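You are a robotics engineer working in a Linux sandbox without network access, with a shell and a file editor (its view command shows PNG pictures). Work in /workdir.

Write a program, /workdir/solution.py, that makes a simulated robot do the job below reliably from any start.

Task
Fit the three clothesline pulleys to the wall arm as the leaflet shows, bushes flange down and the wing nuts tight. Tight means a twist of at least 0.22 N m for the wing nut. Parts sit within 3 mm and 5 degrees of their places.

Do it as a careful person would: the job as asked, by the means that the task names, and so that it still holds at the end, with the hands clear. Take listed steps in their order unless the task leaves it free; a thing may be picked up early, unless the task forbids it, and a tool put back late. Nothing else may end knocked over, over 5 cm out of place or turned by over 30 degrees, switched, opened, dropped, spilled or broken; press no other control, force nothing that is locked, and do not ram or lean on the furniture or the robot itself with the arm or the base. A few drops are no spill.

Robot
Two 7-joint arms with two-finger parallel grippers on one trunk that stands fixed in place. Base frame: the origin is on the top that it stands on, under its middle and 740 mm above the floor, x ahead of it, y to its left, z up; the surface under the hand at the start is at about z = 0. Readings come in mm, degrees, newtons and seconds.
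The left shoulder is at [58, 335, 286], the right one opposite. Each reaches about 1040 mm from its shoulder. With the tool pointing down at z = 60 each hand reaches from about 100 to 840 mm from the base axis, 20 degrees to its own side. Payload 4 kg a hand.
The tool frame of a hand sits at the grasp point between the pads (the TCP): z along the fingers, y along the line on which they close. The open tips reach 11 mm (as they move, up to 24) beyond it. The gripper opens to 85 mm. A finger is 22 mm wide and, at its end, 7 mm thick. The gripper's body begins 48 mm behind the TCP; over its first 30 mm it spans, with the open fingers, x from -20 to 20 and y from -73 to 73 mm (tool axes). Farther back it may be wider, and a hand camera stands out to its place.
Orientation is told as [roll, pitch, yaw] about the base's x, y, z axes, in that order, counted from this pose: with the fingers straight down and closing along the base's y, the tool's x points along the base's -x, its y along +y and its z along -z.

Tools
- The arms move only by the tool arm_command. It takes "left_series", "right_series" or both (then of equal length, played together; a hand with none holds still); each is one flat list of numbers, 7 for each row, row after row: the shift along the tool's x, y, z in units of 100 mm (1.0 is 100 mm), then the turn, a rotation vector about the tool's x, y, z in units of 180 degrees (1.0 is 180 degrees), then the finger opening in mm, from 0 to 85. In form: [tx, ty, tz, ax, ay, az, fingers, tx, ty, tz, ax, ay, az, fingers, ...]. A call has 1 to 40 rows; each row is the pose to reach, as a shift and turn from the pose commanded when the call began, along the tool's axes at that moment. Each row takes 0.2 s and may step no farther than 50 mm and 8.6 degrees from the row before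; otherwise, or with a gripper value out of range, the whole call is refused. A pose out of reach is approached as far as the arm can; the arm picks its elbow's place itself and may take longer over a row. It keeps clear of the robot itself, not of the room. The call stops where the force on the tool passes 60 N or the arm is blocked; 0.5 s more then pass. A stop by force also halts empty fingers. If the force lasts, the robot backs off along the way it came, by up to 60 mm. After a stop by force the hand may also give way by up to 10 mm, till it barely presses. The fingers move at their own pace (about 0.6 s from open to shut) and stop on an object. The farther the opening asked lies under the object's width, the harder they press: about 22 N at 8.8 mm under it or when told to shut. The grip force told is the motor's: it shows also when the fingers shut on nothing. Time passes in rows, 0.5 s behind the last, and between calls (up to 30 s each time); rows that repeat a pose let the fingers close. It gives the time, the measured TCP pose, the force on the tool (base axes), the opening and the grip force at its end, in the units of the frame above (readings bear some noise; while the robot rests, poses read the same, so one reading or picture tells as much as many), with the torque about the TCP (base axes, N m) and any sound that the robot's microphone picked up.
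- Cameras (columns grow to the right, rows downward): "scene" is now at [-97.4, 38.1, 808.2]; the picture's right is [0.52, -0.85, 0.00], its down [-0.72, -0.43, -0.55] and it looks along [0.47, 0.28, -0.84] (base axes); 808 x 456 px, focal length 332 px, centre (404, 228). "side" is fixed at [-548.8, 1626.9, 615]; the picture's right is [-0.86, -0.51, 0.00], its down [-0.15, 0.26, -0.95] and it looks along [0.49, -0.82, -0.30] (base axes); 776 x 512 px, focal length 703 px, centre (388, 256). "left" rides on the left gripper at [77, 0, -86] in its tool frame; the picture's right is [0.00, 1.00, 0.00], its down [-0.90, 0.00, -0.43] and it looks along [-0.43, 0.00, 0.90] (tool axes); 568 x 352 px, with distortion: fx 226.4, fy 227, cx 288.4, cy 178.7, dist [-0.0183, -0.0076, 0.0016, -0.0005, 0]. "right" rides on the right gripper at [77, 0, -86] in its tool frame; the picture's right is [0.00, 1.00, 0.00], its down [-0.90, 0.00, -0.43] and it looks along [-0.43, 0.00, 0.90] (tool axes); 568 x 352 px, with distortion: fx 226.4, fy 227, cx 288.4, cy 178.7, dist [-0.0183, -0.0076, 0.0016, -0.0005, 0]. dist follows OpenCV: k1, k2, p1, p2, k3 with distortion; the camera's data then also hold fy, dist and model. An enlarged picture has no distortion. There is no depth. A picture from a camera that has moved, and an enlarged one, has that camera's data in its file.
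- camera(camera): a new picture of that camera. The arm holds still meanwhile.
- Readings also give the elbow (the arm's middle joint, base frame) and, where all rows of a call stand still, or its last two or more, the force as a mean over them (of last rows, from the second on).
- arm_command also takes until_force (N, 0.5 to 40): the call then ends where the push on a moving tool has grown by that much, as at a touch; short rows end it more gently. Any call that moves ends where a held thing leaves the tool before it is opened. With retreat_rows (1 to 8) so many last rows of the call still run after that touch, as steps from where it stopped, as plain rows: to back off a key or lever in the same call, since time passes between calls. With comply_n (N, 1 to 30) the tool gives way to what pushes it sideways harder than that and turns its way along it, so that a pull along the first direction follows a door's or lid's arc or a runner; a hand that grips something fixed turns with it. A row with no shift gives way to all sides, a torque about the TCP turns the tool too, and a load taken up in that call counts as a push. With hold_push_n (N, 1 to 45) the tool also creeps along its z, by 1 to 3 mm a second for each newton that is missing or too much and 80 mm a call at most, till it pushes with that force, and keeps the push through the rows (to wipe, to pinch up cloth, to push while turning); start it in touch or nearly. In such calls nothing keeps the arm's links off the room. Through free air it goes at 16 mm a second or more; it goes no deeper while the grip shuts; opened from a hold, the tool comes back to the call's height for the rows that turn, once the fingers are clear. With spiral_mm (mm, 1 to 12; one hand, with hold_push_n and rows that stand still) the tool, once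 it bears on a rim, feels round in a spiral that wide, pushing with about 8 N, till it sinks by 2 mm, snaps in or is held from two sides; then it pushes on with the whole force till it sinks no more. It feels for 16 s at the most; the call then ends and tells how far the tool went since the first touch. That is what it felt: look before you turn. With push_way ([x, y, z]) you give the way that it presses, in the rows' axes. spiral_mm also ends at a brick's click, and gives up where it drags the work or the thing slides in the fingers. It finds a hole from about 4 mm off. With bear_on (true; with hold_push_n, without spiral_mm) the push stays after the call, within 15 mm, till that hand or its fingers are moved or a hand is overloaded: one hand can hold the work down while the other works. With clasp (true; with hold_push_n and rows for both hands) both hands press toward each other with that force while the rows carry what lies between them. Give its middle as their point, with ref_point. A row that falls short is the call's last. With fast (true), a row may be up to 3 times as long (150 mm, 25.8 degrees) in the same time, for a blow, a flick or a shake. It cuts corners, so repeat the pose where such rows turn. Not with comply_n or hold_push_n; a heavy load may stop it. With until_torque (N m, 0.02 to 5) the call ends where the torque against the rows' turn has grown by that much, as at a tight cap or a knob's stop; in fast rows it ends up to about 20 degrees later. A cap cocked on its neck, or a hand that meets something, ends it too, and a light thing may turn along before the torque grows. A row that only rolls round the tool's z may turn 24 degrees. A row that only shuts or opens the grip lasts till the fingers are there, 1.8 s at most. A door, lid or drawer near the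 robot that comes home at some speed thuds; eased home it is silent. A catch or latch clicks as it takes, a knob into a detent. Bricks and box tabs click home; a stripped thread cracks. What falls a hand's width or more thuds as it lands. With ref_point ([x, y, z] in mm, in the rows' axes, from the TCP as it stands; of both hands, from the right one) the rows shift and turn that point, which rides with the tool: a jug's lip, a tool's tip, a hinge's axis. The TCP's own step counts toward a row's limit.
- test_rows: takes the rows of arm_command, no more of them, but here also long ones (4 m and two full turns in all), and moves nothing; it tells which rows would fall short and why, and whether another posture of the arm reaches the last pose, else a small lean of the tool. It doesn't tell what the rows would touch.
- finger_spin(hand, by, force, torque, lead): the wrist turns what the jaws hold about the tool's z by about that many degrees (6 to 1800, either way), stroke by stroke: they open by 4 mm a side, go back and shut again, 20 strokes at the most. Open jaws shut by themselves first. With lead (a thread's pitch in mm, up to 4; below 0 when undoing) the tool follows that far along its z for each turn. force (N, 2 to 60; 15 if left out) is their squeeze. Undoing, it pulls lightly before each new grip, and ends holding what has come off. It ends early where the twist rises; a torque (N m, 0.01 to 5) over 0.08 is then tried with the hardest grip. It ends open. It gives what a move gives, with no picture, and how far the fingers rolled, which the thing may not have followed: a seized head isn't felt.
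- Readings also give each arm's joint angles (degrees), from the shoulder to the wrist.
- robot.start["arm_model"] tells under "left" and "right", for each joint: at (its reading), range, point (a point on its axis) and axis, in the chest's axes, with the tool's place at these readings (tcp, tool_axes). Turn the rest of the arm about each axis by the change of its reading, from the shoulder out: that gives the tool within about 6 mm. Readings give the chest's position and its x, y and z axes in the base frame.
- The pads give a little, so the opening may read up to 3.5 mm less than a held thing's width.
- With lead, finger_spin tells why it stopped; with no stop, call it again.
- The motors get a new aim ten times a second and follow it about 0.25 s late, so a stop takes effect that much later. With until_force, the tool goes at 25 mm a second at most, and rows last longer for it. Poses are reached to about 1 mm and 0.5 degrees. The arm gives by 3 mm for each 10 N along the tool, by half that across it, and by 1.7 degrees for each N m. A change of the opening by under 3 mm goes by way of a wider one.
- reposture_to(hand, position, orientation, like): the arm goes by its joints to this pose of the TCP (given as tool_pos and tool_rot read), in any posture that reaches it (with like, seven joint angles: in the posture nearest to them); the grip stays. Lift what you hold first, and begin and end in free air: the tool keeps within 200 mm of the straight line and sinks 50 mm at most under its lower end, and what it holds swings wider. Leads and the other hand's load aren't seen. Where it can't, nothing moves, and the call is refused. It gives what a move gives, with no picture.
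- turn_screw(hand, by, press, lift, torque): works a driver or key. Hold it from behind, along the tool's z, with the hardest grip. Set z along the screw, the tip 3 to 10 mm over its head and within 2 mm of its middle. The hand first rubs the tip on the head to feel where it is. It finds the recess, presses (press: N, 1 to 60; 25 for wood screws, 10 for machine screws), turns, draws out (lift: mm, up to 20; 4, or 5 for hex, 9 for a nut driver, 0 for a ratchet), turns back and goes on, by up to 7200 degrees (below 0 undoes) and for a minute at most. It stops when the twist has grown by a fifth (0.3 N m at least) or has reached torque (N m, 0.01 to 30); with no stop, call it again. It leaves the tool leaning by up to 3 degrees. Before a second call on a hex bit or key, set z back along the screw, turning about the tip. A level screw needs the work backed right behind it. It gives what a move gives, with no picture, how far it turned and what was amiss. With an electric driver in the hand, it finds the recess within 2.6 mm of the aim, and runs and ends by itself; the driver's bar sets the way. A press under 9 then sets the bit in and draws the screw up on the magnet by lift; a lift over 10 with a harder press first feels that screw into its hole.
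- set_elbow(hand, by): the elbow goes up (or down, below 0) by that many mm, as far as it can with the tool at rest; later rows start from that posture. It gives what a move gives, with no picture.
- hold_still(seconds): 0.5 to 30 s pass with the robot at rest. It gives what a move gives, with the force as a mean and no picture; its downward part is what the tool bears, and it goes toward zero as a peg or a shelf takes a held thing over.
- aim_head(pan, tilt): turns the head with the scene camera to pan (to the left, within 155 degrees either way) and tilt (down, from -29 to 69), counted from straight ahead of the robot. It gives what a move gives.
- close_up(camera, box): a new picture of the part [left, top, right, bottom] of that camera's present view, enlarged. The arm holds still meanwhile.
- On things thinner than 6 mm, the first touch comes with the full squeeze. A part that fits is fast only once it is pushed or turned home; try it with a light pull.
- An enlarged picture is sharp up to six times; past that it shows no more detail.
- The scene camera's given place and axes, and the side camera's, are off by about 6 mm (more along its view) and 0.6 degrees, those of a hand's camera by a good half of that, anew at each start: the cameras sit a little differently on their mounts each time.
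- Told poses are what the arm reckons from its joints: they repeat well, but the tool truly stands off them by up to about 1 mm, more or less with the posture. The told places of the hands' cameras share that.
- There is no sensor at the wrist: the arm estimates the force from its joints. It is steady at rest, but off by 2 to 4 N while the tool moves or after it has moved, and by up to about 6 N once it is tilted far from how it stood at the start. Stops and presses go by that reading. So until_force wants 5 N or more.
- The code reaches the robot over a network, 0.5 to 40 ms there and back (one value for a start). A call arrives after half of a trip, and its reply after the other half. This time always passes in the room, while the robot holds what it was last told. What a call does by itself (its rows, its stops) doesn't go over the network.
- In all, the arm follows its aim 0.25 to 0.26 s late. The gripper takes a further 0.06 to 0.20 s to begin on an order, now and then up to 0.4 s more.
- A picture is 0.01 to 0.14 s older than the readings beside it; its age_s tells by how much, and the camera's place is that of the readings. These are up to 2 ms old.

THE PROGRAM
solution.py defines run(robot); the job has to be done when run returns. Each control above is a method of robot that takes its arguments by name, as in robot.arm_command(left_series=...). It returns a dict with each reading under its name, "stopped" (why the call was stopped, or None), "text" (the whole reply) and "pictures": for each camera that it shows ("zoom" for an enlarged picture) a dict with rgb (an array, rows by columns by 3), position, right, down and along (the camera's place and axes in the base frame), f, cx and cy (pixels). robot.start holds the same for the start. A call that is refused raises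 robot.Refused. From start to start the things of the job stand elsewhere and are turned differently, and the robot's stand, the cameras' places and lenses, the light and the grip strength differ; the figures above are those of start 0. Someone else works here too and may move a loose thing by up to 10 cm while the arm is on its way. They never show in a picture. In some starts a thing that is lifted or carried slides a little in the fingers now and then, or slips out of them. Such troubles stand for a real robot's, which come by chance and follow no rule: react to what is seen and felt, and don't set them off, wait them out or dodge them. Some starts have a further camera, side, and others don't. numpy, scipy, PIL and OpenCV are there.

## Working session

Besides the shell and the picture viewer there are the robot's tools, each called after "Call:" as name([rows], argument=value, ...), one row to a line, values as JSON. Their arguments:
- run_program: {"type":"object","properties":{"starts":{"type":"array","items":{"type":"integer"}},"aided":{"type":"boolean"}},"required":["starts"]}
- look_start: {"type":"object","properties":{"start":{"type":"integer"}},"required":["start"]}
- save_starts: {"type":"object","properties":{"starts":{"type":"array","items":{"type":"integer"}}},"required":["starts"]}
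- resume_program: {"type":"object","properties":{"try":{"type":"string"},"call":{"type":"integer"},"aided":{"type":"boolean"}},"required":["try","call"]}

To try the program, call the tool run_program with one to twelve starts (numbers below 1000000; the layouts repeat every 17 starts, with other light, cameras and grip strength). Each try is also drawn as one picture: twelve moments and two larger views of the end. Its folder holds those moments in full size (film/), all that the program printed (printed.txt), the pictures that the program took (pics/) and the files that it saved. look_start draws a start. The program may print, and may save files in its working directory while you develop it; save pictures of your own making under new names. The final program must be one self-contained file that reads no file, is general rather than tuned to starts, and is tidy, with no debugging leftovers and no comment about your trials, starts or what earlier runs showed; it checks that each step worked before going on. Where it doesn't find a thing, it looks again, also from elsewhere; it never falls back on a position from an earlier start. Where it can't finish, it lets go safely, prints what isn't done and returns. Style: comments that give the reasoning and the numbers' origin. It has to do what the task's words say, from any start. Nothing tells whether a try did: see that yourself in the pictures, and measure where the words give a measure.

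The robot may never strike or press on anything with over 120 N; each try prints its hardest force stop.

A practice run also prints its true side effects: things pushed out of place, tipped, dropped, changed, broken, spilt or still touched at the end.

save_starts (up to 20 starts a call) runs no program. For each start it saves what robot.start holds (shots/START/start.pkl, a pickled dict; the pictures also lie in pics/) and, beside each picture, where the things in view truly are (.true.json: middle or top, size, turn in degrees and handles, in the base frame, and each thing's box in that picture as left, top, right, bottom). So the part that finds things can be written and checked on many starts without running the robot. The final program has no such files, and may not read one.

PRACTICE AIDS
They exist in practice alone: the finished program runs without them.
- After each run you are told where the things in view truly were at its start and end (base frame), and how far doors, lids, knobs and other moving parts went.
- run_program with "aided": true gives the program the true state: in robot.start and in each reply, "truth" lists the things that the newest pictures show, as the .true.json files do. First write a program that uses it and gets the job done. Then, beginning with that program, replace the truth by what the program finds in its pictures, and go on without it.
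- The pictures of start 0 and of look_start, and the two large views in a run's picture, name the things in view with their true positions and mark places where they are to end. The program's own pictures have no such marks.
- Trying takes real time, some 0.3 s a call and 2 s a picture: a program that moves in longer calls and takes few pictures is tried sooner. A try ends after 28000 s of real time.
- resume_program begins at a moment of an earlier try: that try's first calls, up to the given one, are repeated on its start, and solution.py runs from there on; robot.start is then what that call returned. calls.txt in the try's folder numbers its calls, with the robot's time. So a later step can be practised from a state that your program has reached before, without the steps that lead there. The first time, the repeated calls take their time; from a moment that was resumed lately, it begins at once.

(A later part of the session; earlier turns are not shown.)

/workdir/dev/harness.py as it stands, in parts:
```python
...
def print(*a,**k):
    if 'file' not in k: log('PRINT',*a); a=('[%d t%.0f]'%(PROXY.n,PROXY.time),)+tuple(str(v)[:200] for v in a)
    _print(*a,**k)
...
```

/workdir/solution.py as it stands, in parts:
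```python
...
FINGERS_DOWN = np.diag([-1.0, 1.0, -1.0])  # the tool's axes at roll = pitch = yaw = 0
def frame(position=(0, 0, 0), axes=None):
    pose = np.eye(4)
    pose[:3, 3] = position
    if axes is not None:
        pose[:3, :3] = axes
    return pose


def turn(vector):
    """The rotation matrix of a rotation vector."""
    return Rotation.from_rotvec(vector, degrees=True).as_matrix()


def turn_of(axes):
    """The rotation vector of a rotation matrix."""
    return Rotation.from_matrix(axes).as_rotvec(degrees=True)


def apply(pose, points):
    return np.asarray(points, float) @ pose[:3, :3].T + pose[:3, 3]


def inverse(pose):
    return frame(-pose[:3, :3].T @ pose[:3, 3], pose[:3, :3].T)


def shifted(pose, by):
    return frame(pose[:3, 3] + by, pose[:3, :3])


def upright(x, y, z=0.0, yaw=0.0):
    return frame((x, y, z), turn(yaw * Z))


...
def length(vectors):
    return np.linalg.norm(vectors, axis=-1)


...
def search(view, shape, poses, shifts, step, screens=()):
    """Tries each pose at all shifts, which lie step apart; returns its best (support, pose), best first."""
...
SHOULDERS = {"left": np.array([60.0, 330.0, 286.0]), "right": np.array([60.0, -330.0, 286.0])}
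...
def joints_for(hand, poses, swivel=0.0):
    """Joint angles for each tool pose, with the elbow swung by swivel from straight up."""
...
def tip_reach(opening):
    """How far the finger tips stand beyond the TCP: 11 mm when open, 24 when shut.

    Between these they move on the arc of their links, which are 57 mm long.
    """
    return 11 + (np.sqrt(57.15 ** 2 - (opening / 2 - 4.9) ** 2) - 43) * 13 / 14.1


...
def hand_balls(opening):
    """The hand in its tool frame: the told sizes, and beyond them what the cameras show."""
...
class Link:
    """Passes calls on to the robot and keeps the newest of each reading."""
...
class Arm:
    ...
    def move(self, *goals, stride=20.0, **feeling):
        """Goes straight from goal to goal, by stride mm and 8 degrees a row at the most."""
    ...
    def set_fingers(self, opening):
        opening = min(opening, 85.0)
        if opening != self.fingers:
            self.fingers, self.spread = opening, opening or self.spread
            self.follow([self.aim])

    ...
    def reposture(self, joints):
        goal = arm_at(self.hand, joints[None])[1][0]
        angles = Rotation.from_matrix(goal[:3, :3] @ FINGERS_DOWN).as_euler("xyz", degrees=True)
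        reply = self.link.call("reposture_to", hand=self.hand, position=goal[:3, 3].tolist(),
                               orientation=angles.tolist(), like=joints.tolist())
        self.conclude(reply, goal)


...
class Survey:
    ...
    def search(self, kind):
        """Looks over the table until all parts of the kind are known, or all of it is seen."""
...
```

Call:
run_program(starts=[114,115,116,117,118,119,120,121,122,123,124,125])

```text
start 114: the program ran to its end; ended at 361 s after 268 calls; force stops 0; side effects: polea sheave2 is still touched; picture: runs/022_start114/film.png
truly, at the start (base frame, mm): wall arm middle [228.0, 118.0, 40.0], turned 17.0 degrees; flanged bush middle [348.0, 525.0, 12.0], turned 4.0 degrees; pulley sheave middle [213.0, 576.0, 9.0], turned -4.0 degrees; line guard middle [363.0, -30.0, 18.0], turned 31.0 degrees; flanged bush middle [272.0, 255.0, 12.0], turned -56.0 degrees; pulley sheave middle [544.0, 562.0, 9.0], turned -72.0 degrees; line guard middle [574.0, -193.0, 18.0], turned 102.0 degrees; flanged bush middle [450.0, 305.0, 12.0], turned 68.0 degrees; pulley sheave middle [199.0, 317.0, 9.0], turned 24.0 degrees; line guard middle [454.0, -39.0, 18.0], turned 92.0 degrees; wing nut middle [118.0, -90.0, 11.0], turned -25.0 degrees; wing nut middle [396.0, -106.0, 11.0], turned 121.0 degrees; wing nut middle [480.0, 27.0, 11.0], turned -67.0 degrees; leaflet middle [619.0, 200.0, 133.0], turned -90.0 degrees
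truly, at the end (base frame, mm): wall arm middle [228.0, 118.0, 40.0], turned 17.0 degrees; flanged bush middle [350.0, 155.0, 28.0], turned -52.0 degrees; pulley sheave middle [251.0, 125.0, 28.0], turned -19.0 degrees; line guard middle [363.0, -30.0, 18.0], turned 31.0 degrees; flanged bush middle [251.0, 124.0, 28.0], turned -52.0 degrees; pulley sheave middle [351.0, 155.0, 28.0], turned -39.0 degrees; line guard middle [574.0, -193.0, 18.0], turned 102.0 degrees; flanged bush middle [149.0, 93.0, 28.0], turned 70.0 degrees; pulley sheave middle [136.0, 349.0, 28.0], turned 32.0 degrees; line guard middle [454.0, -39.0, 18.0], turned 92.0 degrees; wing nut middle [118.0, -90.0, 11.0], turned -25.0 degrees; wing nut middle [396.0, -106.0, 11.0], turned 121.0 degrees; wing nut middle [480.0, 27.0, 11.0], turned -67.0 degrees
et there: out of reach.
Trying anew: the right arm did not get there: out of reach.
Trying anew: the right arm did not get there: out of reach.
Trying anew: the right arm did not get there: out of reach.
Trying anew: the right arm did not get there: out of reach.
Trying anew: the right arm did not get there: out of reach.
Trying anew: the right arm did not get there: out of reach.
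Trying anew: the right arm did not get there: out of reach.
Trying anew: the right arm did not get there: out of reach.
Trying anew: the right arm did not get there: out of reach.
Trying anew: the right arm did not get there: out of reach.
Trying anew: the right arm did not get there: out of reach.
Trying anew: the right arm did not get there: out of reach.
Trying anew: the right arm did not get there: out of reach.
Trying anew: the right arm did not get there: out of reach.
Trying anew: the right arm did not get there: out of reach.
Trying anew: the right arm did not get there: out of reach.
Trying anew: the right arm did not get there: out of reach.
Trying anew: the right arm did not get there: out of reach.
Trying anew: the right arm did not get there: out of reach.
Trying anew: the right arm did not get there: out of reach.
Trying anew: the right arm did not get there: out of reach.
Trying anew: the right arm did not get there: out of reach.
Trying anew: the right arm did not get there: out of reach.
Trying anew: the right arm did not get there: out of reach.
Trying anew: the right arm did not get there: out of reach.
Trying anew: the right arm did not get there: out of reach.
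Trying anew: the right arm did not get there: out of reach.
Trying anew: the right arm did not get there: out of reach.
Trying anew: the right arm did not get there: out of reach.
Trying anew: the right arm did not get there: out of reach.
Trying anew: the right arm did not get there: out of reach.
Trying anew: the right arm did not get there: out of reach.
Trying anew: the right arm did not get there: out of reach.
Trying anew: the right arm did not get there: out of reach.
Trying anew: the right arm did not get there: out of reach.
Trying anew: the right arm did not get there: out of reach.
Trying anew: the right arm did not get there: out of reach.
Trying anew: the right arm did not get there: out of reach.
Not done: sheave on stud 1, guard on stud 1, guard on stud 2, guard on stud 3, wing nut on stud 1, wing nut on stud 2, wing nut on stud 3, tightening stud 1, tightening stud 2, tightening stud 3.

start 115: the program ran to its end; ended at 1196 s after 737 calls; force stops 0; side effects: none; picture: runs/022_start115/film.png
truly, at the start (base frame, mm): wall arm middle [283.0, 130.0, 40.0], turned -89.0 degrees; flanged bush middle [92.0, 229.0, 12.0], turned -122.0 degrees; pulley sheave middle [152.0, 306.0, 9.0], turned 92.0 degrees; line guard middle [403.0, 68.0, 18.0], turned 87.0 degrees; flanged bush middle [54.0, 460.0, 12.0], turned 89.0 degrees; pulley sheave middle [105.0, 61.0, 9.0], turned -52.0 degrees; line guard middle [452.0, -179.0, 18.0], turned -116.0 degrees; flanged bush middle [401.0, 498.0, 12.0], turned -147.0 degrees; pulley sheave middle [414.0, 308.0, 9.0], turned -105.0 degrees; line guard middle [46.0, -101.0, 18.0], turned -18.0 degrees; wing nut middle [587.0, -221.0, 11.0], turned -16.0 degrees; wing nut middle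 [386.0, -86.0, 11.0], turned 145.0 degrees; wing nut middle [334.0, -238.0, 11.0], turned 144.0 degrees; leaflet middle [569.0, 100.0, 133.0], turned -90.0 degrees
truly, at the end (base frame, mm): wall arm middle [279.0, 129.0, 40.0], turned -89.0 degrees; flanged bush middle [278.0, 212.0, 28.0], turned 146.0 degrees; pulley sheave middle [278.0, 212.0, 28.0], turned 105.0 degrees; line guard middle [279.0, 107.0, 27.0], turned 90.0 degrees; flanged bush middle [281.0, 1.0, 28.0], turned 59.0 degrees; pulley sheave middle [280.0, 107.0, 28.0], turned 7.0 degrees; line guard middle [279.0, 212.0, 27.0], turned 91.0 degrees; flanged bush middle [279.0, 106.0, 28.0], turned 94.0 degrees; pulley sheave middle [281.0, 1.0, 28.0], turned 136.0 degrees; line guard middle [280.0, 2.0, 27.0], turned -89.0 degrees; wing nut middle [278.0, 211.0, 56.0], turned -17.0 degrees; wing nut middle [281.0, 2.0, 56.0], turned 135.0 degrees; wing nut middle [280.0, 107.0, 56.0], turned 153.0 degrees
All three pulleys are fitted and tight.

start 116: the program ran to its end; ended at 1238 s after 755 calls; force stops 0; side effects: none; picture: runs/022_start116/film.png
truly, at the start (base frame, mm): wall arm middle [173.0, 121.0, 40.0], turned -88.0 degrees; flanged bush middle [412.0, 305.0, 12.0], turned -175.0 degrees; pulley sheave middle [365.0, 95.0, 9.0], turned -180.0 degrees; line guard middle [144.0, -234.0, 18.0], turned 47.0 degrees; flanged bush middle [280.0, 468.0, 12.0], turned -59.0 degrees; pulley sheave middle [222.0, 385.0, 9.0], turned 76.0 degrees; line guard middle [438.0, 6.0, 18.0], turned 5.0 degrees; flanged bush middle [287.0, 268.0, 12.0], turned 176.0 degrees; pulley sheave middle [332.0, 404.0, 9.0], turned 1.0 degrees; line guard middle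 [372.0, 171.0, 18.0], turned 1.0 degrees; wing nut middle [552.0, -165.0, 11.0], turned 62.0 degrees; wing nut middle [72.0, -85.0, 11.0], turned 154.0 degrees; wing nut middle [326.0, -54.0, 11.0], turned -166.0 degrees; leaflet middle [569.0, 150.0, 133.0], turned -90.0 degrees
truly, at the end (base frame, mm): wall arm middle [174.0, 120.0, 40.0], turned -88.0 degrees; flanged bush middle [171.0, 203.0, 28.0], turned -157.0 degrees; pulley sheave middle [179.0, -8.0, 28.0], turned 117.0 degrees; line guard middle [179.0, -7.0, 27.0], turned 92.0 degrees; flanged bush middle [179.0, -7.0, 28.0], turned -148.0 degrees; pulley sheave middle [171.0, 203.0, 28.0], turned 59.0 degrees; line guard middle [175.0, 98.0, 27.0], turned -89.0 degrees; flanged bush middle [175.0, 98.0, 28.0], turned -166.0 degrees; pulley sheave middle [175.0, 98.0, 28.0], turned -58.0 degrees; line guard middle [171.0, 203.0, 27.0], turned 91.0 degrees; wing nut middle [172.0, 202.0, 56.0], turned 90.0 degrees; wing nut middle [179.0, -7.0, 56.0], turned 95.0 degrees; wing nut middle [175.0, 97.0, 56.0], turned 139.0 degrees; leaflet middle [569.0, 150.0, 133.0], turned -90.0 degrees
Trying anew: the sheave has left the right hand.
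All three pulleys are fitted and tight.

start 117: the program ran to its end; ended at 1110 s after 684 calls; force stops 0; side effects: none; picture: runs/022_start117/film.png
truly, at the start (base frame, mm): wall arm middle [179.0, 195.0, 40.0], turned -169.0 degrees; flanged bush middle [450.0, 222.0, 12.0], turned 34.0 degrees; pulley sheave middle [394.0, 355.0, 9.0], turned 2.0 degrees; line guard middle [227.0, -10.0, 18.0], turned 127.0 degrees; flanged bush middle [152.0, 321.0, 12.0], turned -159.0 degrees; pulley sheave middle [487.0, 394.0, 9.0], turned 49.0 degrees; line guard middle [246.0, -131.0, 18.0], turned -155.0 degrees; flanged bush middle [401.0, 67.0, 12.0], turned 50.0 degrees; pulley sheave middle [405.0, 558.0, 9.0], turned -111.0 degrees; line guard middle [544.0, -212.0, 18.0], turned 15.0 degrees; wing nut middle [366.0, -288.0, 11.0], turned -130.0 degrees; wing nut middle [386.0, -47.0, 11.0], turned -17.0 degrees; wing nut middle [250.0, -304.0, 11.0], turned -158.0 degrees; leaflet middle [607.0, 93.0, 133.0], turned -90.0 degrees
truly, at the end (base frame, mm): wall arm middle [178.0, 197.0, 40.0], turned -170.0 degrees; flanged bush middle [260.0, 212.0, 28.0], turned -47.0 degrees; pulley sheave middle [52.0, 174.0, 28.0], turned 120.0 degrees; line guard middle [155.0, 193.0, 27.0], turned -170.0 degrees; flanged bush middle [53.0, 174.0, 28.0], turned -149.0 degrees; pulley sheave middle [157.0, 193.0, 28.0], turned -61.0 degrees; line guard middle [260.0, 211.0, 27.0], turned -170.0 degrees; flanged bush middle [157.0, 193.0, 28.0], turned -1.0 degrees; pulley sheave middle [260.0, 212.0, 28.0], turned -144.0 degrees; line guard middle [52.0, 174.0, 27.0], turned -170.0 degrees; wing nut middle [156.0, 193.0, 56.0],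 turned -96.0 degrees; wing nut middle [52.0, 175.0, 56.0], turned 36.0 degrees; wing nut middle [259.0, 211.0, 56.0], turned -98.0 degrees
All three pulleys are fitted and tight.

start 118: the program ran to its end; ended at 1218 s after 736 calls; force stops 0; side effects: none; picture: runs/022_start118/film.png
truly, at the start (base frame, mm): wall arm middle [337.0, 263.0, 40.0], turned -178.0 degrees; flanged bush middle [430.0, 546.0, 12.0], turned -52.0 degrees; pulley sheave middle [285.0, 567.0, 9.0], turned -135.0 degrees; line guard middle [107.0, 157.0, 18.0], turned 60.0 degrees; flanged bush middle [167.0, 652.0, 12.0], turned 45.0 degrees; pulley sheave middle [435.0, 423.0, 9.0], turned -161.0 degrees; line guard middle [408.0, 75.0, 18.0], turned -100.0 degrees; flanged bush middle [365.0, 466.0, 12.0], turned 115.0 degrees; pulley sheave middle [228.0, 434.0, 9.0], turned 36.0 degrees; line guard middle [310.0, -132.0, 18.0], turned 128.0 degrees; wing nut middle [212.0, -36.0, 11.0], turned 35.0 degrees; wing nut middle [118.0, 248.0, 11.0], turned 28.0 degrees; wing nut middle [278.0, 66.0, 11.0], turned 46.0 degrees; leaflet middle [622.0, 241.0, 133.0], turned -90.0 degrees
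truly, at the end (base frame, mm): wall arm middle [335.0, 265.0, 40.0], turned -179.0 degrees; flanged bush middle [209.0, 264.0, 28.0], turned 55.0 degrees; pulley sheave middle [313.0, 265.0, 28.0], turned -135.0 degrees; line guard middle [209.0, 264.0, 27.0], turned 1.0 degrees; flanged bush middle [418.0, 267.0, 28.0], turned -121.0 degrees; pulley sheave middle [418.0, 267.0, 28.0], turned 115.0 degrees; line guard middle [419.0, 267.0, 27.0], turned -179.0 degrees; flanged bush middle [313.0, 265.0, 28.0], turned 116.0 degrees; pulley sheave middle [209.0, 264.0, 28.0], turned 19.0 degrees; line guard middle [313.0, 265.0, 27.0], turned -180.0 degrees; wing nut middle [418.0, 267.0, 56.0], turned 75.0 degrees; wing nut middle [208.0, 263.0, 56.0], turned 77.0 degrees; wing nut middle [313.0, 265.0, 56.0], turned -15.0 degrees
Trying anew: the fingers did not close on the bush.
Trying anew: no posture with a free way to it reaches the place.
Trying anew: no posture with a free way to it reaches the place.
All three pulleys are fitted and tight.

start 119: the program ran to its end; ended at 1099 s after 659 calls; force stops 0; side effects: none; picture: runs/022_start119/film.png
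truly, at the start (base frame, mm): wall arm middle [347.0, 150.0, 40.0], turned -85.0 degrees; flanged bush middle [230.0, 282.0, 12.0], turned 63.0 degrees; pulley sheave middle [348.0, 453.0, 9.0], turned -9.0 degrees; line guard middle [187.0, -103.0, 18.0], turned 0.0 degrees; flanged bush middle [142.0, 301.0, 12.0], turned 128.0 degrees; pulley sheave middle [193.0, 619.0, 9.0], turned 165.0 degrees; line guard middle [596.0, -91.0, 18.0], turned -62.0 degrees; flanged bush middle [507.0, 620.0, 12.0], turned 145.0 degrees; pulley sheave middle [386.0, 561.0, 9.0], turned -45.0 degrees; line guard middle [273.0, -241.0, 18.0], turned 129.0 degrees; wing nut middle [195.0, -216.0, 11.0], turned 161.0 degrees; wing nut middle [457.0, -3.0, 11.0], turned 179.0 degrees; wing nut middle [418.0, -70.0, 11.0], turned -129.0 degrees; leaflet middle [616.0, 226.0, 133.0], turned -91.0 degrees
truly, at the end (base frame, mm): wall arm middle [345.0, 148.0, 40.0], turned -85.0 degrees; flanged bush middle [347.0, 125.0, 28.0], turned 53.0 degrees; pulley sheave middle [339.0, 229.0, 28.0], turned -21.0 degrees; line guard middle [339.0, 229.0, 27.0], turned 94.0 degrees; flanged bush middle [356.0, 21.0, 28.0], turned 118.0 degrees; pulley sheave middle [347.0, 125.0, 28.0], turned 153.0 degrees; line guard middle [347.0, 125.0, 27.0], turned -85.0 degrees; flanged bush middle [339.0, 229.0, 28.0], turned 58.0 degrees; pulley sheave middle [356.0, 20.0, 28.0], turned 167.0 degrees; line guard middle [356.0, 20.0, 27.0], turned 95.0 degrees; wing nut middle [339.0, 230.0, 56.0], turned 129.0 degrees; wing nut middle [355.0, 21.0, 56.0], turned 153.0 degrees; wing nut middle [347.0, 125.0, 56.0], turned -115.0 degrees; leaflet middle [616.0, 226.0, 133.0], turned -91.0 degrees
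All three pulleys are fitted and tight.

start 120: the program ran to its end; ended at 1400 s after 917 calls; force stops 0; side effects: none; picture: runs/022_start120/film.png
truly, at the start (base frame, mm): wall arm middle [317.0, 191.0, 40.0], turned -91.0 degrees; flanged bush middle [484.0, 553.0, 12.0], turned -94.0 degrees; pulley sheave middle [221.0, 177.0, 9.0], turned 179.0 degrees; line guard middle [479.0, -209.0, 18.0], turned -160.0 degrees; flanged bush middle [242.0, 552.0, 12.0], turned -28.0 degrees; pulley sheave middle [433.0, 212.0, 9.0], turned -19.0 degrees; line guard middle [279.0, -55.0, 18.0], turned -86.0 degrees; flanged bush middle [289.0, 410.0, 12.0], turned -80.0 degrees; pulley sheave middle [171.0, 364.0, 9.0], turned -78.0 degrees; line guard middle [388.0, -145.0, 18.0], turned -36.0 degrees; wing nut middle [266.0, -233.0, 11.0], turned -136.0 degrees; wing nut middle [430.0, 129.0, 11.0], turned 32.0 degrees; wing nut middle [247.0, -108.0, 11.0], turned -76.0 degrees; leaflet middle [590.0, 256.0, 133.0], turned -86.0 degrees
truly, at the end (base frame, mm): wall arm middle [318.0, 191.0, 40.0], turned -91.0 degrees; flanged bush middle [317.0, 168.0, 28.0], turned -157.0 degrees; pulley sheave middle [317.0, 168.0, 28.0], turned 163.0 degrees; line guard middle [318.0, 169.0, 27.0], turned -92.0 degrees; flanged bush middle [315.0, 63.0, 28.0], turned 146.0 degrees; pulley sheave middle [315.0, 63.0, 28.0], turned -81.0 degrees; line guard middle [316.0, 63.0, 27.0], turned -91.0 degrees; flanged bush middle [320.0, 273.0, 28.0], turned -143.0 degrees; pulley sheave middle [320.0, 274.0, 28.0], turned -110.0 degrees; line guard middle [320.0, 274.0, 27.0], turned 89.0 degrees; wing nut middle [318.0, 168.0, 56.0],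 turned -74.0 degrees; wing nut middle [319.0, 273.0, 56.0], turned 91.0 degrees; wing nut middle [316.0, 63.0, 56.0], turned 78.0 degrees; leaflet middle [590.0, 256.0, 133.0], turned -86.0 degrees
Trying anew: the guard has left the right hand.
Trying anew: the wing nut has left the right hand.
Trying anew: the wing nut has left the right hand.
All three pulleys are fitted and tight.

start 121: the program ran to its end; ended at 1118 s after 669 calls; force stops 0; side effects: none; picture: runs/022_start121/film.png
truly, at the start (base frame, mm): wall arm middle [304.0, 167.0, 40.0], turned -89.0 degrees; flanged bush middle [430.0, 160.0, 12.0], turned 42.0 degrees; pulley sheave middle [314.0, 416.0, 9.0], turned 18.0 degrees; line guard middle [121.0, 99.0, 18.0], turned -26.0 degrees; flanged bush middle [183.0, 79.0, 12.0], turned -165.0 degrees; pulley sheave middle [156.0, 234.0, 9.0], turned -90.0 degrees; line guard middle [355.0, -46.0, 18.0], turned 3.0 degrees; flanged bush middle [558.0, 401.0, 12.0], turned 33.0 degrees; pulley sheave middle [186.0, 472.0, 9.0], turned -159.0 degrees; line guard middle [244.0, -133.0, 18.0], turned -107.0 degrees; wing nut middle [378.0, -254.0, 11.0], turned 152.0 degrees; wing nut middle [409.0, 104.0, 11.0], turned 141.0 degrees; wing nut middle [421.0, -12.0, 11.0], turned -22.0 degrees; leaflet middle [586.0, 149.0, 133.0], turned -87.0 degrees
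truly, at the end (base frame, mm): wall arm middle [304.0, 162.0, 40.0], turned -89.0 degrees; flanged bush middle [304.0, 139.0, 28.0], turned 28.0 degrees; pulley sheave middle [306.0, 35.0, 28.0], turned -72.0 degrees; line guard middle [303.0, 244.0, 27.0], turned -89.0 degrees; flanged bush middle [306.0, 35.0, 28.0], turned -169.0 degrees; pulley sheave middle [304.0, 140.0, 28.0], turned -107.0 degrees; line guard middle [304.0, 140.0, 27.0], turned 91.0 degrees; flanged bush middle [302.0, 244.0, 28.0], turned -49.0 degrees; pulley sheave middle [302.0, 245.0, 28.0], turned 66.0 degrees; line guard middle [306.0, 35.0, 27.0], turned -89.0 degrees; wing nut middle [302.0, 245.0, 56.0], turned 164.0 degrees; wing nut middle [306.0, 35.0, 56.0], turned 175.0 degrees; wing nut middle [304.0, 140.0, 56.0], turned 26.0 degrees
Trying anew: the wing nut has left the left hand.
All three pulleys are fitted and tight.

start 122: the program ran to its end; ended at 1098 s after 662 calls; force stops 0; side effects: none; picture: runs/022_start122/film.png
truly, at the start (base frame, mm): wall arm middle [228.0, 127.0, 40.0], turned -5.0 degrees; flanged bush middle [466.0, 221.0, 12.0], turned 86.0 degrees; pulley sheave middle [251.0, 316.0, 9.0], turned -50.0 degrees; line guard middle [274.0, -337.0, 18.0], turned -145.0 degrees; flanged bush middle [405.0, 452.0, 12.0], turned -73.0 degrees; pulley sheave middle [338.0, 10.0, 9.0], turned 155.0 degrees; line guard middle [464.0, 93.0, 18.0], turned 82.0 degrees; flanged bush middle [323.0, 292.0, 12.0], turned 108.0 degrees; pulley sheave middle [382.0, 383.0, 9.0], turned 129.0 degrees; line guard middle [417.0, -107.0, 18.0], turned 81.0 degrees; wing nut middle [279.0, -176.0, 11.0], turned 19.0 degrees;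 wing nut middle [216.0, -89.0, 11.0], turned -39.0 degrees; wing nut middle [413.0, 4.0, 11.0], turned 128.0 degrees; leaflet middle [620.0, 108.0, 133.0], turned -90.0 degrees
truly, at the end (base frame, mm): wall arm middle [227.0, 127.0, 40.0], turned -5.0 degrees; flanged bush middle [249.0, 124.0, 28.0], turned 16.0 degrees; pulley sheave middle [145.0, 134.0, 28.0], turned 17.0 degrees; line guard middle [250.0, 124.0, 27.0], turned 175.0 degrees; flanged bush middle [353.0, 115.0, 28.0], turned 175.0 degrees; pulley sheave middle [248.0, 125.0, 28.0], turned 104.0 degrees; line guard middle [354.0, 115.0, 27.0], turned 175.0 degrees; flanged bush middle [144.0, 134.0, 28.0], turned 72.0 degrees; pulley sheave middle [353.0, 115.0, 28.0], turned 64.0 degrees; line guard middle [144.0, 134.0, 27.0], turned 174.0 degrees; wing nut middle [354.0, 116.0, 56.0], turned 54.0 degrees; wing nut middle [249.0, 125.0, 56.0], turned -32.0 degrees; wing nut middle [145.0, 134.0, 56.0], turned 161.0 degrees
All three pulleys are fitted and tight.

start 123: the program ran to its end; ended at 2043 s after 929 calls; force stops 0; side effects: none; picture: runs/022_start123/film.png
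truly, at the start (base frame, mm): wall arm middle [330.0, 335.0, 40.0], turned 131.0 degrees; flanged bush middle [606.0, 276.0, 12.0], turned 176.0 degrees; pulley sheave middle [439.0, 519.0, 9.0], turned -153.0 degrees; line guard middle [30.0, 118.0, 18.0], turned 13.0 degrees; flanged bush middle [255.0, 87.0, 12.0], turned 173.0 degrees; pulley sheave middle [370.0, 136.0, 9.0], turned 42.0 degrees; line guard middle [139.0, 178.0, 18.0], turned 143.0 degrees; flanged bush middle [505.0, 319.0, 12.0], turned -49.0 degrees; pulley sheave middle [654.0, 219.0, 9.0], turned 46.0 degrees; line guard middle [507.0, 132.0, 18.0], turned 142.0 degrees; wing nut middle [-74.0, -143.0, 11.0], turned 10.0 degrees; wing nut middle [42.0, -210.0, 11.0], turned -5.0 degrees; wing nut middle [213.0, 124.0, 11.0], turned -12.0 degrees; leaflet middle [508.0, -84.0, 133.0], turned -135.0 degrees
truly, at the end (base frame, mm): wall arm middle [330.0, 335.0, 40.0], turned 131.0 degrees; flanged bush middle [316.0, 352.0, 28.0], turned -146.0 degrees; pulley sheave middle [316.0, 352.0, 28.0], turned -156.0 degrees; line guard middle [385.0, 273.0, 27.0], turned -49.0 degrees; flanged bush middle [385.0, 273.0, 28.0], turned 129.0 degrees; pulley sheave middle [385.0, 272.0, 28.0], turned 81.0 degrees; line guard middle [21.0, 250.0, 14.0], turned 156.0 degrees; flanged bush middle [247.0, 431.0, 28.0], turned 14.0 degrees; pulley sheave middle [246.0, 431.0, 28.0], turned 120.0 degrees; line guard middle [316.0, 351.0, 27.0], turned -49.0 degrees; wing nut middle [-74.0, -143.0, 11.0], turned 10.0 degrees; wing nut middle [42.0, -210.0, 11.0], turned -5.0 degrees; wing nut middle [213.0, 124.0, 11.0], turned -12.0 degrees; leaflet middle [508.0, -84.0, 133.0], turned -135.0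 degrees
Trying anew: the bush has left the left hand.
Trying anew: the guard has left the left hand.
Trying anew: no guard can be brought to a stud.
Trying anew: no guard can be brought to a stud.
Trying anew: no guard can be brought to a stud.
Trying anew: no guard can be brought to a stud.
Trying anew: no guard can be brought to a stud.
Trying anew: no guard can be brought to a stud.
Trying anew: no guard can be brought to a stud.
Trying anew: no guard is to be seen.
Trying anew: no guard can be brought to a stud.
Trying anew: no guard is to be seen.
Trying anew: no guard can be brought to a stud.
Trying anew: no guard can be brought to a stud.
Trying anew: no guard can be brought to a stud.
Trying anew: no guard can be brought to a stud.
Trying anew: no guard can be brought to a stud.
Trying anew: no guard is to be seen.
Trying anew: no guard can be brought to a stud.
Trying anew: no guard is to be seen.
Trying anew: no guard can be brought to a stud.
Trying anew: no guard is to be seen.
Trying anew: no guard can be brought to a stud.
Trying anew: no guard can be brought to a stud.
Trying anew: no guard can be brought to a stud.
Trying anew: no guard is to be seen.
Not done: guard on stud 3, wing nut on stud 1, wing nut on stud 2, wing nut on stud 3, tightening stud 1, tightening stud 2, tightening stud 3.

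start 124: the program ran to its end; ended at 1230 s after 746 calls; force stops 0; side effects: none; picture: runs/022_start124/film.png
truly, at the start (base frame, mm): wall arm middle [186.0, 176.0, 40.0], turned 172.0 degrees; flanged bush middle [61.0, 435.0, 12.0], turned -14.0 degrees; pulley sheave middle [467.0, 531.0, 9.0], turned 135.0 degrees; line guard middle [196.0, 49.0, 18.0], turned 139.0 degrees; flanged bush middle [324.0, 391.0, 12.0], turned -12.0 degrees; pulley sheave middle [355.0, 295.0, 9.0], turned -174.0 degrees; line guard middle [446.0, -192.0, 18.0], turned -51.0 degrees; flanged bush middle [210.0, 464.0, 12.0], turned -72.0 degrees; pulley sheave middle [217.0, 331.0, 9.0], turned 23.0 degrees; line guard middle [114.0, -222.0, 18.0], turned -143.0 degrees; wing nut middle [306.0, -145.0, 11.0], turned 20.0 degrees; wing nut middle [394.0, 92.0, 11.0], turned 139.0 degrees; wing nut middle [202.0, -106.0, 11.0], turned -104.0 degrees; leaflet middle [552.0, 110.0, 133.0], turned -84.0 degrees
truly, at the end (base frame, mm): wall arm middle [176.0, 138.0, 40.0], turned 171.0 degrees; flanged bush middle [50.0, 158.0, 28.0], turned 36.0 degrees; pulley sheave middle [257.0, 125.0, 28.0], turned 96.0 degrees; line guard middle [51.0, 158.0, 27.0], turned 171.0 degrees; flanged bush middle [257.0, 125.0, 28.0], turned -111.0 degrees; pulley sheave middle [51.0, 159.0, 28.0], turned -156.0 degrees; line guard middle [154.0, 142.0, 27.0], turned -9.0 degrees; flanged bush middle [154.0, 142.0, 28.0], turned -110.0 degrees; pulley sheave middle [154.0, 142.0, 28.0], turned -7.0 degrees; line guard middle [257.0, 125.0, 27.0], turned 171.0 degrees; wing nut middle [153.0, 142.0, 56.0], turned 43.0 degrees; wing nut middle [257.0, 126.0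, 56.0], turned 114.0 degrees; wing nut middle [50.0, 158.0, 56.0], turned -173.0 degrees; leaflet middle [552.0, 110.0, 133.0], turned -84.0 degrees
Trying anew: the fingers met something above the guard.
All three pulleys are fitted and tight.

start 125: the program ran to its end; ended at 1105 s after 676 calls; force stops 0; side effects: none; picture: runs/022_start125/film.png
truly, at the start (base frame, mm): wall arm middle [381.0, 145.0, 40.0], turned -87.0 degrees; flanged bush middle [396.0, 451.0, 12.0], turned -22.0 degrees; pulley sheave middle [478.0, 455.0, 9.0], turned 42.0 degrees; line guard middle [165.0, -76.0, 18.0], turned 145.0 degrees; flanged bush middle [198.0, 406.0, 12.0], turned 50.0 degrees; pulley sheave middle [263.0, 262.0, 9.0], turned -83.0 degrees; line guard middle [183.0, -231.0, 18.0], turned -136.0 degrees; flanged bush middle [255.0, 433.0, 12.0], turned 134.0 degrees; pulley sheave middle [315.0, 568.0, 9.0], turned 33.0 degrees; line guard middle [420.0, -103.0, 18.0], turned 110.0 degrees; wing nut middle [244.0, 31.0, 11.0], turned -27.0 degrees; wing nut middle [403.0, -286.0, 11.0], turned -62.0 degrees; wing nut middle [427.0, -217.0, 11.0], turned -18.0 degrees; leaflet middle [587.0, 166.0, 133.0], turned -84.0 degrees
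truly, at the end (base frame, mm): wall arm middle [380.0, 143.0, 40.0], turned -87.0 degrees; flanged bush middle [376.0, 225.0, 28.0], turned -67.0 degrees; pulley sheave middle [376.0, 226.0, 28.0], turned 72.0 degrees; line guard middle [381.0, 121.0, 27.0], turned -87.0 degrees; flanged bush middle [387.0, 15.0, 28.0], turned 67.0 degrees; pulley sheave middle [387.0, 16.0, 28.0], turned -156.0 degrees; line guard middle [387.0, 16.0, 27.0], turned -87.0 degrees; flanged bush middle [381.0, 120.0, 28.0], turned 120.0 degrees; pulley sheave middle [381.0, 121.0, 28.0], turned -51.0 degrees; line guard middle [376.0, 224.0, 27.0], turned 93.0 degrees; wing nut middle [376.0, 225.0, 56.0], turned -53.0 degrees; wing nut middle [381.0, 120.0, 56.0], turned -27.0 degrees; wing nut middle [387.0, 15.0, 56.0], turned -27.0 degrees; leaflet middle [587.0, 166.0, 133.0], turned -84.0 degrees
All three pulleys are fitted and tight.
```

```bash
cd /workdir && ls runs/022_start114 && wc -l runs/022_start114/calls.txt && sed -n '165,215p' runs/022_start114/calls.txt | cut -c1-260; sort runs/022_start114/printed.txt | uniq -c
```

```text
calls.txt
film
film.png
pics
printed.txt
solution.py
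268 runs/022_start114/calls.txt
165 264.8 s close_up
166 264.9 s close_up
167 269.5 s arm_command
168 270.9 s arm_command
169 272.2 s arm_command
170 274.4 s arm_command
171 279.5 s reposture_to
172 281.9 s reposture_to
173 283.0 s hold_still
174 283.0 s close_up
175 283.1 s close_up
176 283.2 s close_up
177 286.1 s reposture_to
178 290.4 s reposture_to
179 291.5 s hold_still
180 291.5 s close_up
181 291.6 s close_up
182 296.3 s arm_command
183 297.9 s arm_command
184 299.0 s arm_command
185 299.8 s arm_command
186 300.5 s arm_command
187 301.3 s arm_command
188 302.0 s arm_command
189 302.8 s arm_command
190 303.5 s arm_command
191 304.2 s arm_command
192 305.0 s arm_command
193 305.7 s arm_command
194 306.4 s arm_command
195 307.2 s arm_command
196 307.9 s arm_command
197 308.7 s arm_command
198 309.4 s arm_command
199 310.1 s arm_command
200 310.9 s arm_command
201 311.6 s arm_command
202 312.4 s arm_command
203 313.1 s arm_command
204 313.9 s arm_command
205 314.6 s arm_command
206 315.3 s arm_command
207 316.1 s arm_command
208 316.8 s arm_command
209 317.6 s arm_command
210 318.3 s arm_command
211 319.0 s arm_command
212 319.8 s arm_command
213 320.5 s arm_command
214 321.2 s arm_command
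215 322.0 s arm_command
      1 Not done: sheave on stud 1, guard on stud 1, guard on stud 2, guard on stud 3, wing nut on stud 1, wing nut on stud 2, wing nut on stud 3, tightening stud 1, tightening stud 2, tightening stud 3.
      1 Trying anew: the fingers did not close on the sheave.
     81 Trying anew: the right arm did not get there: out of reach.
```

View /workdir/runs/022_start114/film.png

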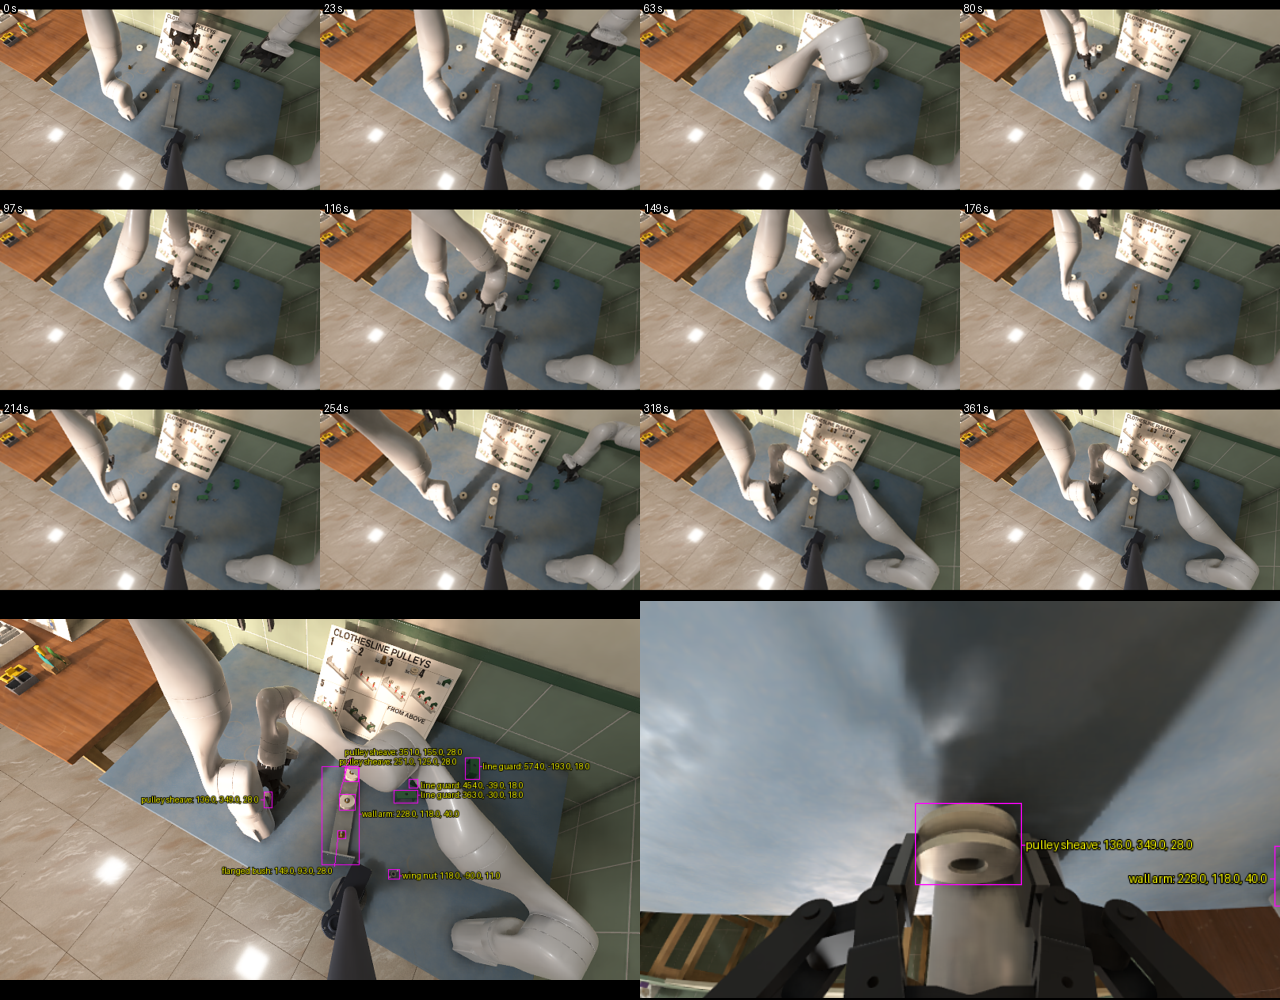

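```bash
cd /workdir && cat > dev/probe1.py <<'EOF'


def run(robot):
    np.set_printoptions(suppress=True, precision=1, linewidth=200)
    r = robot.start
    print(r['text'][:900])
    def pose(r, h='right'):
        return frame(r[h+'_tool_pos'], Rotation.from_euler("xyz", r[h+'_tool_rot'], degrees=True).as_matrix() @ FINGERS_DOWN)
    T = pose(r)
    def series(goal, n):
        s = []
        step = inverse(T) @ goal
        for k in range(1, n+1):
            s += [*step[:3, 3]*k/n/100, 0, 0, 0, 0]
        return [float(v) for v in s]
    for name, d in (('up', Z*80), ('back', -T[:3, 2]*100), ('out', X*60), ('upout', X*40+Z*80)):
        print(name, robot.test_rows(right_series=series(shifted(T, d), 8))['text'][:400])
EOF
cat src/*.py dev/probe1.py > solution.py
```

```text
(no output)
```

Call:
resume_program(try="022_start114", call=183)

```text
start 114: the program ran to its end; ended at 298 s after 4 calls; force stops 0; side effects: polea sheave2 is still touched; picture: runs/023_start114/film.png
truly, at the start (base frame, mm): wall arm middle [228.0, 118.0, 40.0], turned 17.0 degrees; flanged bush middle [348.0, 525.0, 12.0], turned 4.0 degrees; pulley sheave middle [213.0, 576.0, 9.0], turned -4.0 degrees; line guard middle [363.0, -30.0, 18.0], turned 31.0 degrees; flanged bush middle [272.0, 255.0, 12.0], turned -56.0 degrees; pulley sheave middle [544.0, 562.0, 9.0], turned -72.0 degrees; line guard middle [574.0, -193.0, 18.0], turned 102.0 degrees; flanged bush middle [450.0, 305.0, 12.0], turned 68.0 degrees; pulley sheave middle [199.0, 317.0, 9.0], turned 24.0 degrees; line guard middle [454.0, -39.0, 18.0], turned 92.0 degrees; wing nut middle [118.0, -90.0, 11.0], turned -25.0 degrees; wing nut middle [396.0, -106.0, 11.0], turned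 121.0 degrees; wing nut middle [480.0, 27.0, 11.0], turned -67.0 degrees; leaflet middle [619.0, 200.0, 133.0], turned -90.0 degrees
truly, at the end (base frame, mm): wall arm middle [228.0, 118.0, 40.0], turned 17.0 degrees; flanged bush middle [350.0, 155.0, 28.0], turned -52.0 degrees; pulley sheave middle [251.0, 125.0, 28.0], turned -19.0 degrees; line guard middle [363.0, -30.0, 18.0], turned 31.0 degrees; flanged bush middle [251.0, 124.0, 28.0], turned -52.0 degrees; pulley sheave middle [351.0, 155.0, 28.0], turned -39.0 degrees; line guard middle [574.0, -193.0, 18.0], turned 102.0 degrees; flanged bush middle [149.0, 93.0, 28.0], turned 70.0 degrees; pulley sheave middle [135.0, 349.0, 9.0], turned 31.0 degrees; line guard middle [454.0, -39.0, 18.0], turned 92.0 degrees; wing nut middle [118.0, -90.0, 11.0], turned -25.0 degrees; wing nut middle [396.0, -106.0, 11.0], turned 121.0 degrees; wing nut middle [480.0, 27.0, 11.0], turned -67.0 degrees
time_s: 297.9
left_tool_pos: [422.6, 499.3, 380.3]
left_tool_rot: [-0.1, 0.1, -155.1]
left_ft_force: [0.9, 0.2, 0.0]
left_mean force: [0.89, 0.28, -0.31]
left_torque: [0.2, 0.18, -0.01]
left_opening: 62.1
left_finger_force: 0.0
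left_joint angles: [-24.6, 11.7, 0.7, 79.8, -0.1, 88.5, 0.4]
left_elbow: [134.8, 370.0, 697.8]
right_tool_pos: [138.0, 348.7, 24.9]
right_tool_rot: [0.0, -25.0, 177.3]
right_ft_force: [2.7, -0.5, 1.3]
right_mean force: [2.67, -0.74, 1.08]
right_torque: [0.18, 0.15, -0.07]
right_opening: 46.1
right_finger_force: 24.4
right_joint angles: [72.4, 74.1, -1.1, 33.6, -23.4, 79.8, -69.7]
right_elbow: [187.1, 53.9, 401.0]
right joints allow a turn about the tool's z of: [20.0, -40.0]
chest position: [-0.1, -0.0, 285.8]
chest axes: [[1.0, 0.0, 0.0], [0.0, 1.0, 0.0], [0.0, 0.0, 1.0]]
head pan, tilt: [28.8, 64.4]
up right hand would fall short: row 3, 4, 5, 6, 7, 8 (row 3: the arm would meet the robot's body; short by 9.0 mm and 0.0 degrees; no clear posture reaches the last pose from here)
back every row is in reach
out every row is in reach
upout every row is in reach
```

```bash
cd /workdir && cat > dev/probe2.py <<'EOF'


def run(robot):
    import re
    np.set_printoptions(suppress=True, precision=1, linewidth=200)
    link = Link(robot)
    arms = {h: Arm(link, h) for h in ('left', 'right')}
    out = open('probe.txt', 'w')
    def tool(c, bearing, r, z, lean, opening, roll=0):
        # tips' middle at radius r, wrist leaning outward
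        axes = turn(bearing * Z) @ turn(lean * Y) @ turn((180+roll) * Z) @ FINGERS_DOWN
        tip = np.r_[c, 0] + turn(bearing * Z) @ (r, 0, z)
        return frame(tip - tip_reach(opening) * axes[:, 2], axes)
    def probe(arm, c, bearing, z, lean, opening, roll=0, r0=130, step=2.5):
        poses = [tool(c, bearing, r0 + 20, 150, lean, opening, roll)] + [tool(c, bearing, r0 - step * k, z, lean, opening, roll) for k in range(39)]
        s = []
        for p in poses:
            st = inverse(arm.aim) @ p
            s += [*st[:3, 3] / 100, *turn_of(st[:3, :3]) / 180, opening]
        t = robot.test_rows(**{arm.hand + '_series': [float(v) for v in s]})['text']
        m = re.search(r'\(row (\d+): ([^;]*); short by ([\d.]+)', t)
        if not m: return t[:60]
        k = int(m[1]) - 2
        r = r0 - step * k + float(m[3])
        balls = hand_balls(opening); P = apply(tool(c, bearing, r, z, lean, opening, roll), balls[:, :3])
        d = length(P[:, :2] - c) - balls[:, 3]; j = d.argmin()
        return 'row %s r %.1f nearest ball surface r %.1f at z %.0f (tool z %.0f) %s' % (m[1], r, d[j], P[j, 2], balls[j, 2], m[2][-22:])
    def goto(arm, pose):
        arm.reposture(joints_for(arm.hand, pose[None])[0])
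    L, R = arms['left'], arms['right']
    for a in (L, R): a.move(shifted(a.aim, Z * (380 - a.aim[2, 3])))
    ped = SHOULDERS['left'][:2]
    goto(L, upright(330, 560, 380, 180) @ frame(axes=FINGERS_DOWN))
    for name, arm, c, bearing, leans in (('R ped', R, ped, -50, (0, 15, 30, 45, 60)), ('R mast', R, np.zeros(2), 30, (0, 15, 30, 45)), ('R mast', R, np.zeros(2), -80, (0, 15, 30)), ('L ped', L, ped, 20, (45, 52, 60))):
        if arm is L: goto(R, upright(330, -330, 380, 180) @ frame(axes=FINGERS_DOWN))
        for opening in (62, 0):
            goto(arm, tool(c, bearing, 190, 200, 30 if arm is R else 45, opening))
            arm.set_fingers(opening)
            for lean in leans:
                for z in (12, 40, 90):
                    print(name, bearing, 'open', opening, 'lean', lean, 'z', z, probe(arm, c, bearing, z, lean, opening), file=out, flush=True)
EOF
cat src/*.py dev/probe2.py > solution.py
```

```text
(no output)
```

Call:
resume_program(try="022_start114", call=1)

```text
start 114: the program crashed; ended at 1 s after 0 calls; force stops 0; side effects: none; picture: runs/024_start114/film.png
truly, at the start (base frame, mm): wall arm middle [228.0, 118.0, 40.0], turned 17.0 degrees; flanged bush middle [348.0, 525.0, 12.0], turned 4.0 degrees; pulley sheave middle [213.0, 576.0, 9.0], turned -4.0 degrees; line guard middle [363.0, -30.0, 18.0], turned 31.0 degrees; flanged bush middle [272.0, 255.0, 12.0], turned -56.0 degrees; pulley sheave middle [544.0, 562.0, 9.0], turned -72.0 degrees; line guard middle [574.0, -193.0, 18.0], turned 102.0 degrees; flanged bush middle [450.0, 305.0, 12.0], turned 68.0 degrees; pulley sheave middle [199.0, 317.0, 9.0], turned 24.0 degrees; line guard middle [454.0, -39.0, 18.0], turned 92.0 degrees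; wing nut middle [118.0, -90.0, 11.0], turned -25.0 degrees; wing nut middle [396.0, -106.0, 11.0], turned 121.0 degrees; wing nut middle [480.0, 27.0, 11.0], turned -67.0 degrees; leaflet middle [619.0, 200.0, 133.0], turned -90.0 degrees
truly, at the end (base frame, mm): wall arm middle [228.0, 118.0, 40.0], turned 17.0 degrees; flanged bush middle [348.0, 525.0, 12.0], turned 4.0 degrees; pulley sheave middle [213.0, 576.0, 9.0], turned -4.0 degrees; line guard middle [363.0, -30.0, 18.0], turned 31.0 degrees; flanged bush middle [272.0, 255.0, 12.0], turned -56.0 degrees; pulley sheave middle [544.0, 562.0, 9.0], turned -72.0 degrees; line guard middle [574.0, -193.0, 18.0], turned 102.0 degrees; flanged bush middle [450.0, 305.0, 12.0], turned 68.0 degrees; pulley sheave middle [199.0, 317.0, 9.0], turned 24.0 degrees; line guard middle [454.0, -39.0, 18.0], turned 92.0 degrees; wing nut middle [118.0, -90.0, 11.0], turned -25.0 degrees; wing nut middle [396.0, -106.0, 11.0], turned 121.0 degrees; wing nut middle [480.0, 27.0, 11.0], turned -67.0 degrees; leaflet middle [619.0, 200.0, 133.0], turned -90.0 degrees
Traceback (most recent call last):
  File "solution.py", line 2270, in run
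    arms = {h: Arm(link, h) for h in ('left', 'right')}
               ~~~^^^^^^^^^
  File "solution.py", line 943, in __init__
    self.camera = HandCamera(self)
                  ~~~~~~~~~~^^^^^^
  File "solution.py", line 911, in __init__
    self.first = View(arm.link.robot.start["pictures"][arm.hand])
                      ~~~~~~~~~~~~~~~~~~~~~~~~~~~~~~~~^^^^^^^^^^
KeyError: 'left'
```

```bash
cd /workdir && cat $(ls -d runs/* | tail -1)/probe.txt
```

```text
cat: runs/024_start114/probe.txt: No such file or directory
```

```bash
cd /workdir && sed -i 's/^    link = Link(robot)$/    link = Link(robot); HandCamera.__init__ = lambda s, a: None/' dev/probe2.py && cat src/*.py dev/probe2.py > solution.py
```

```text
(no output)
```

Call:
resume_program(try="022_start114", call=1)

```text
start 114: the program crashed; ended at 34 s after 66 calls; force stops 0; side effects: none; picture: runs/025_start114/film.png
truly, at the start (base frame, mm): wall arm middle [228.0, 118.0, 40.0], turned 17.0 degrees; flanged bush middle [348.0, 525.0, 12.0], turned 4.0 degrees; pulley sheave middle [213.0, 576.0, 9.0], turned -4.0 degrees; line guard middle [363.0, -30.0, 18.0], turned 31.0 degrees; flanged bush middle [272.0, 255.0, 12.0], turned -56.0 degrees; pulley sheave middle [544.0, 562.0, 9.0], turned -72.0 degrees; line guard middle [574.0, -193.0, 18.0], turned 102.0 degrees; flanged bush middle [450.0, 305.0, 12.0], turned 68.0 degrees; pulley sheave middle [199.0, 317.0, 9.0], turned 24.0 degrees; line guard middle [454.0, -39.0, 18.0], turned 92.0 degrees; wing nut middle [118.0, -90.0, 11.0], turned -25.0 degrees; wing nut middle [396.0, -106.0, 11.0], turned 121.0 degrees; wing nut middle [480.0, 27.0, 11.0], turned -67.0 degrees; leaflet middle [619.0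, 200.0, 133.0], turned -90.0 degrees
truly, at the end (base frame, mm): wall arm middle [228.0, 118.0, 40.0], turned 17.0 degrees; flanged bush middle [348.0, 525.0, 12.0], turned 4.0 degrees; pulley sheave middle [213.0, 576.0, 9.0], turned -4.0 degrees; line guard middle [363.0, -30.0, 18.0], turned 31.0 degrees; flanged bush middle [272.0, 255.0, 12.0], turned -56.0 degrees; pulley sheave middle [544.0, 562.0, 9.0], turned -72.0 degrees; line guard middle [574.0, -193.0, 18.0], turned 102.0 degrees; flanged bush middle [450.0, 305.0, 12.0], turned 68.0 degrees; pulley sheave middle [199.0, 317.0, 9.0], turned 24.0 degrees; line guard middle [454.0, -39.0, 18.0], turned 92.0 degrees; wing nut middle [118.0, -90.0, 11.0], turned -25.0 degrees; wing nut middle [396.0, -106.0, 11.0], turned 121.0 degrees; wing nut middle [480.0, 27.0, 11.0], turned -67.0 degrees
Traceback (most recent call last):
  File "solution.py", line 899, in call
    reply = getattr(self.robot, control)(**arguments)
Refused: it found no way there; nothing moved

The above exception was the direct cause of the following exception:

Traceback (most recent call last):
  File "solution.py", line 2300, in run
    goto(arm, tool(c, bearing, 190, 200, 30 if arm is R else 45, opening))
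    ~~~~^^^^^^^^^^^^^^^^^^^^^^^^^^^^^^^^^^^^^^^^^^^^^^^^^^^^^^^^^^^^^^^^^^
  File "solution.py", line 2292, in goto
    arm.reposture(joints_for(arm.hand, pose[None])[0])
    ~~~~~~~~~~~~~^^^^^^^^^^^^^^^^^^^^^^^^^^^^^^^^^^^^^
  File "solution.py", line 1054, in reposture
    reply = self.link.call("reposture_to", hand=self.hand, position=goal[:3, 3].tolist(),
  File "solution.py", line 901, in call
    raise Refusal(f"{control} was refused: {refusal}") from refusal
<run_path>.Refusal: reposture_to was refused: it found no way there; nothing moved
```

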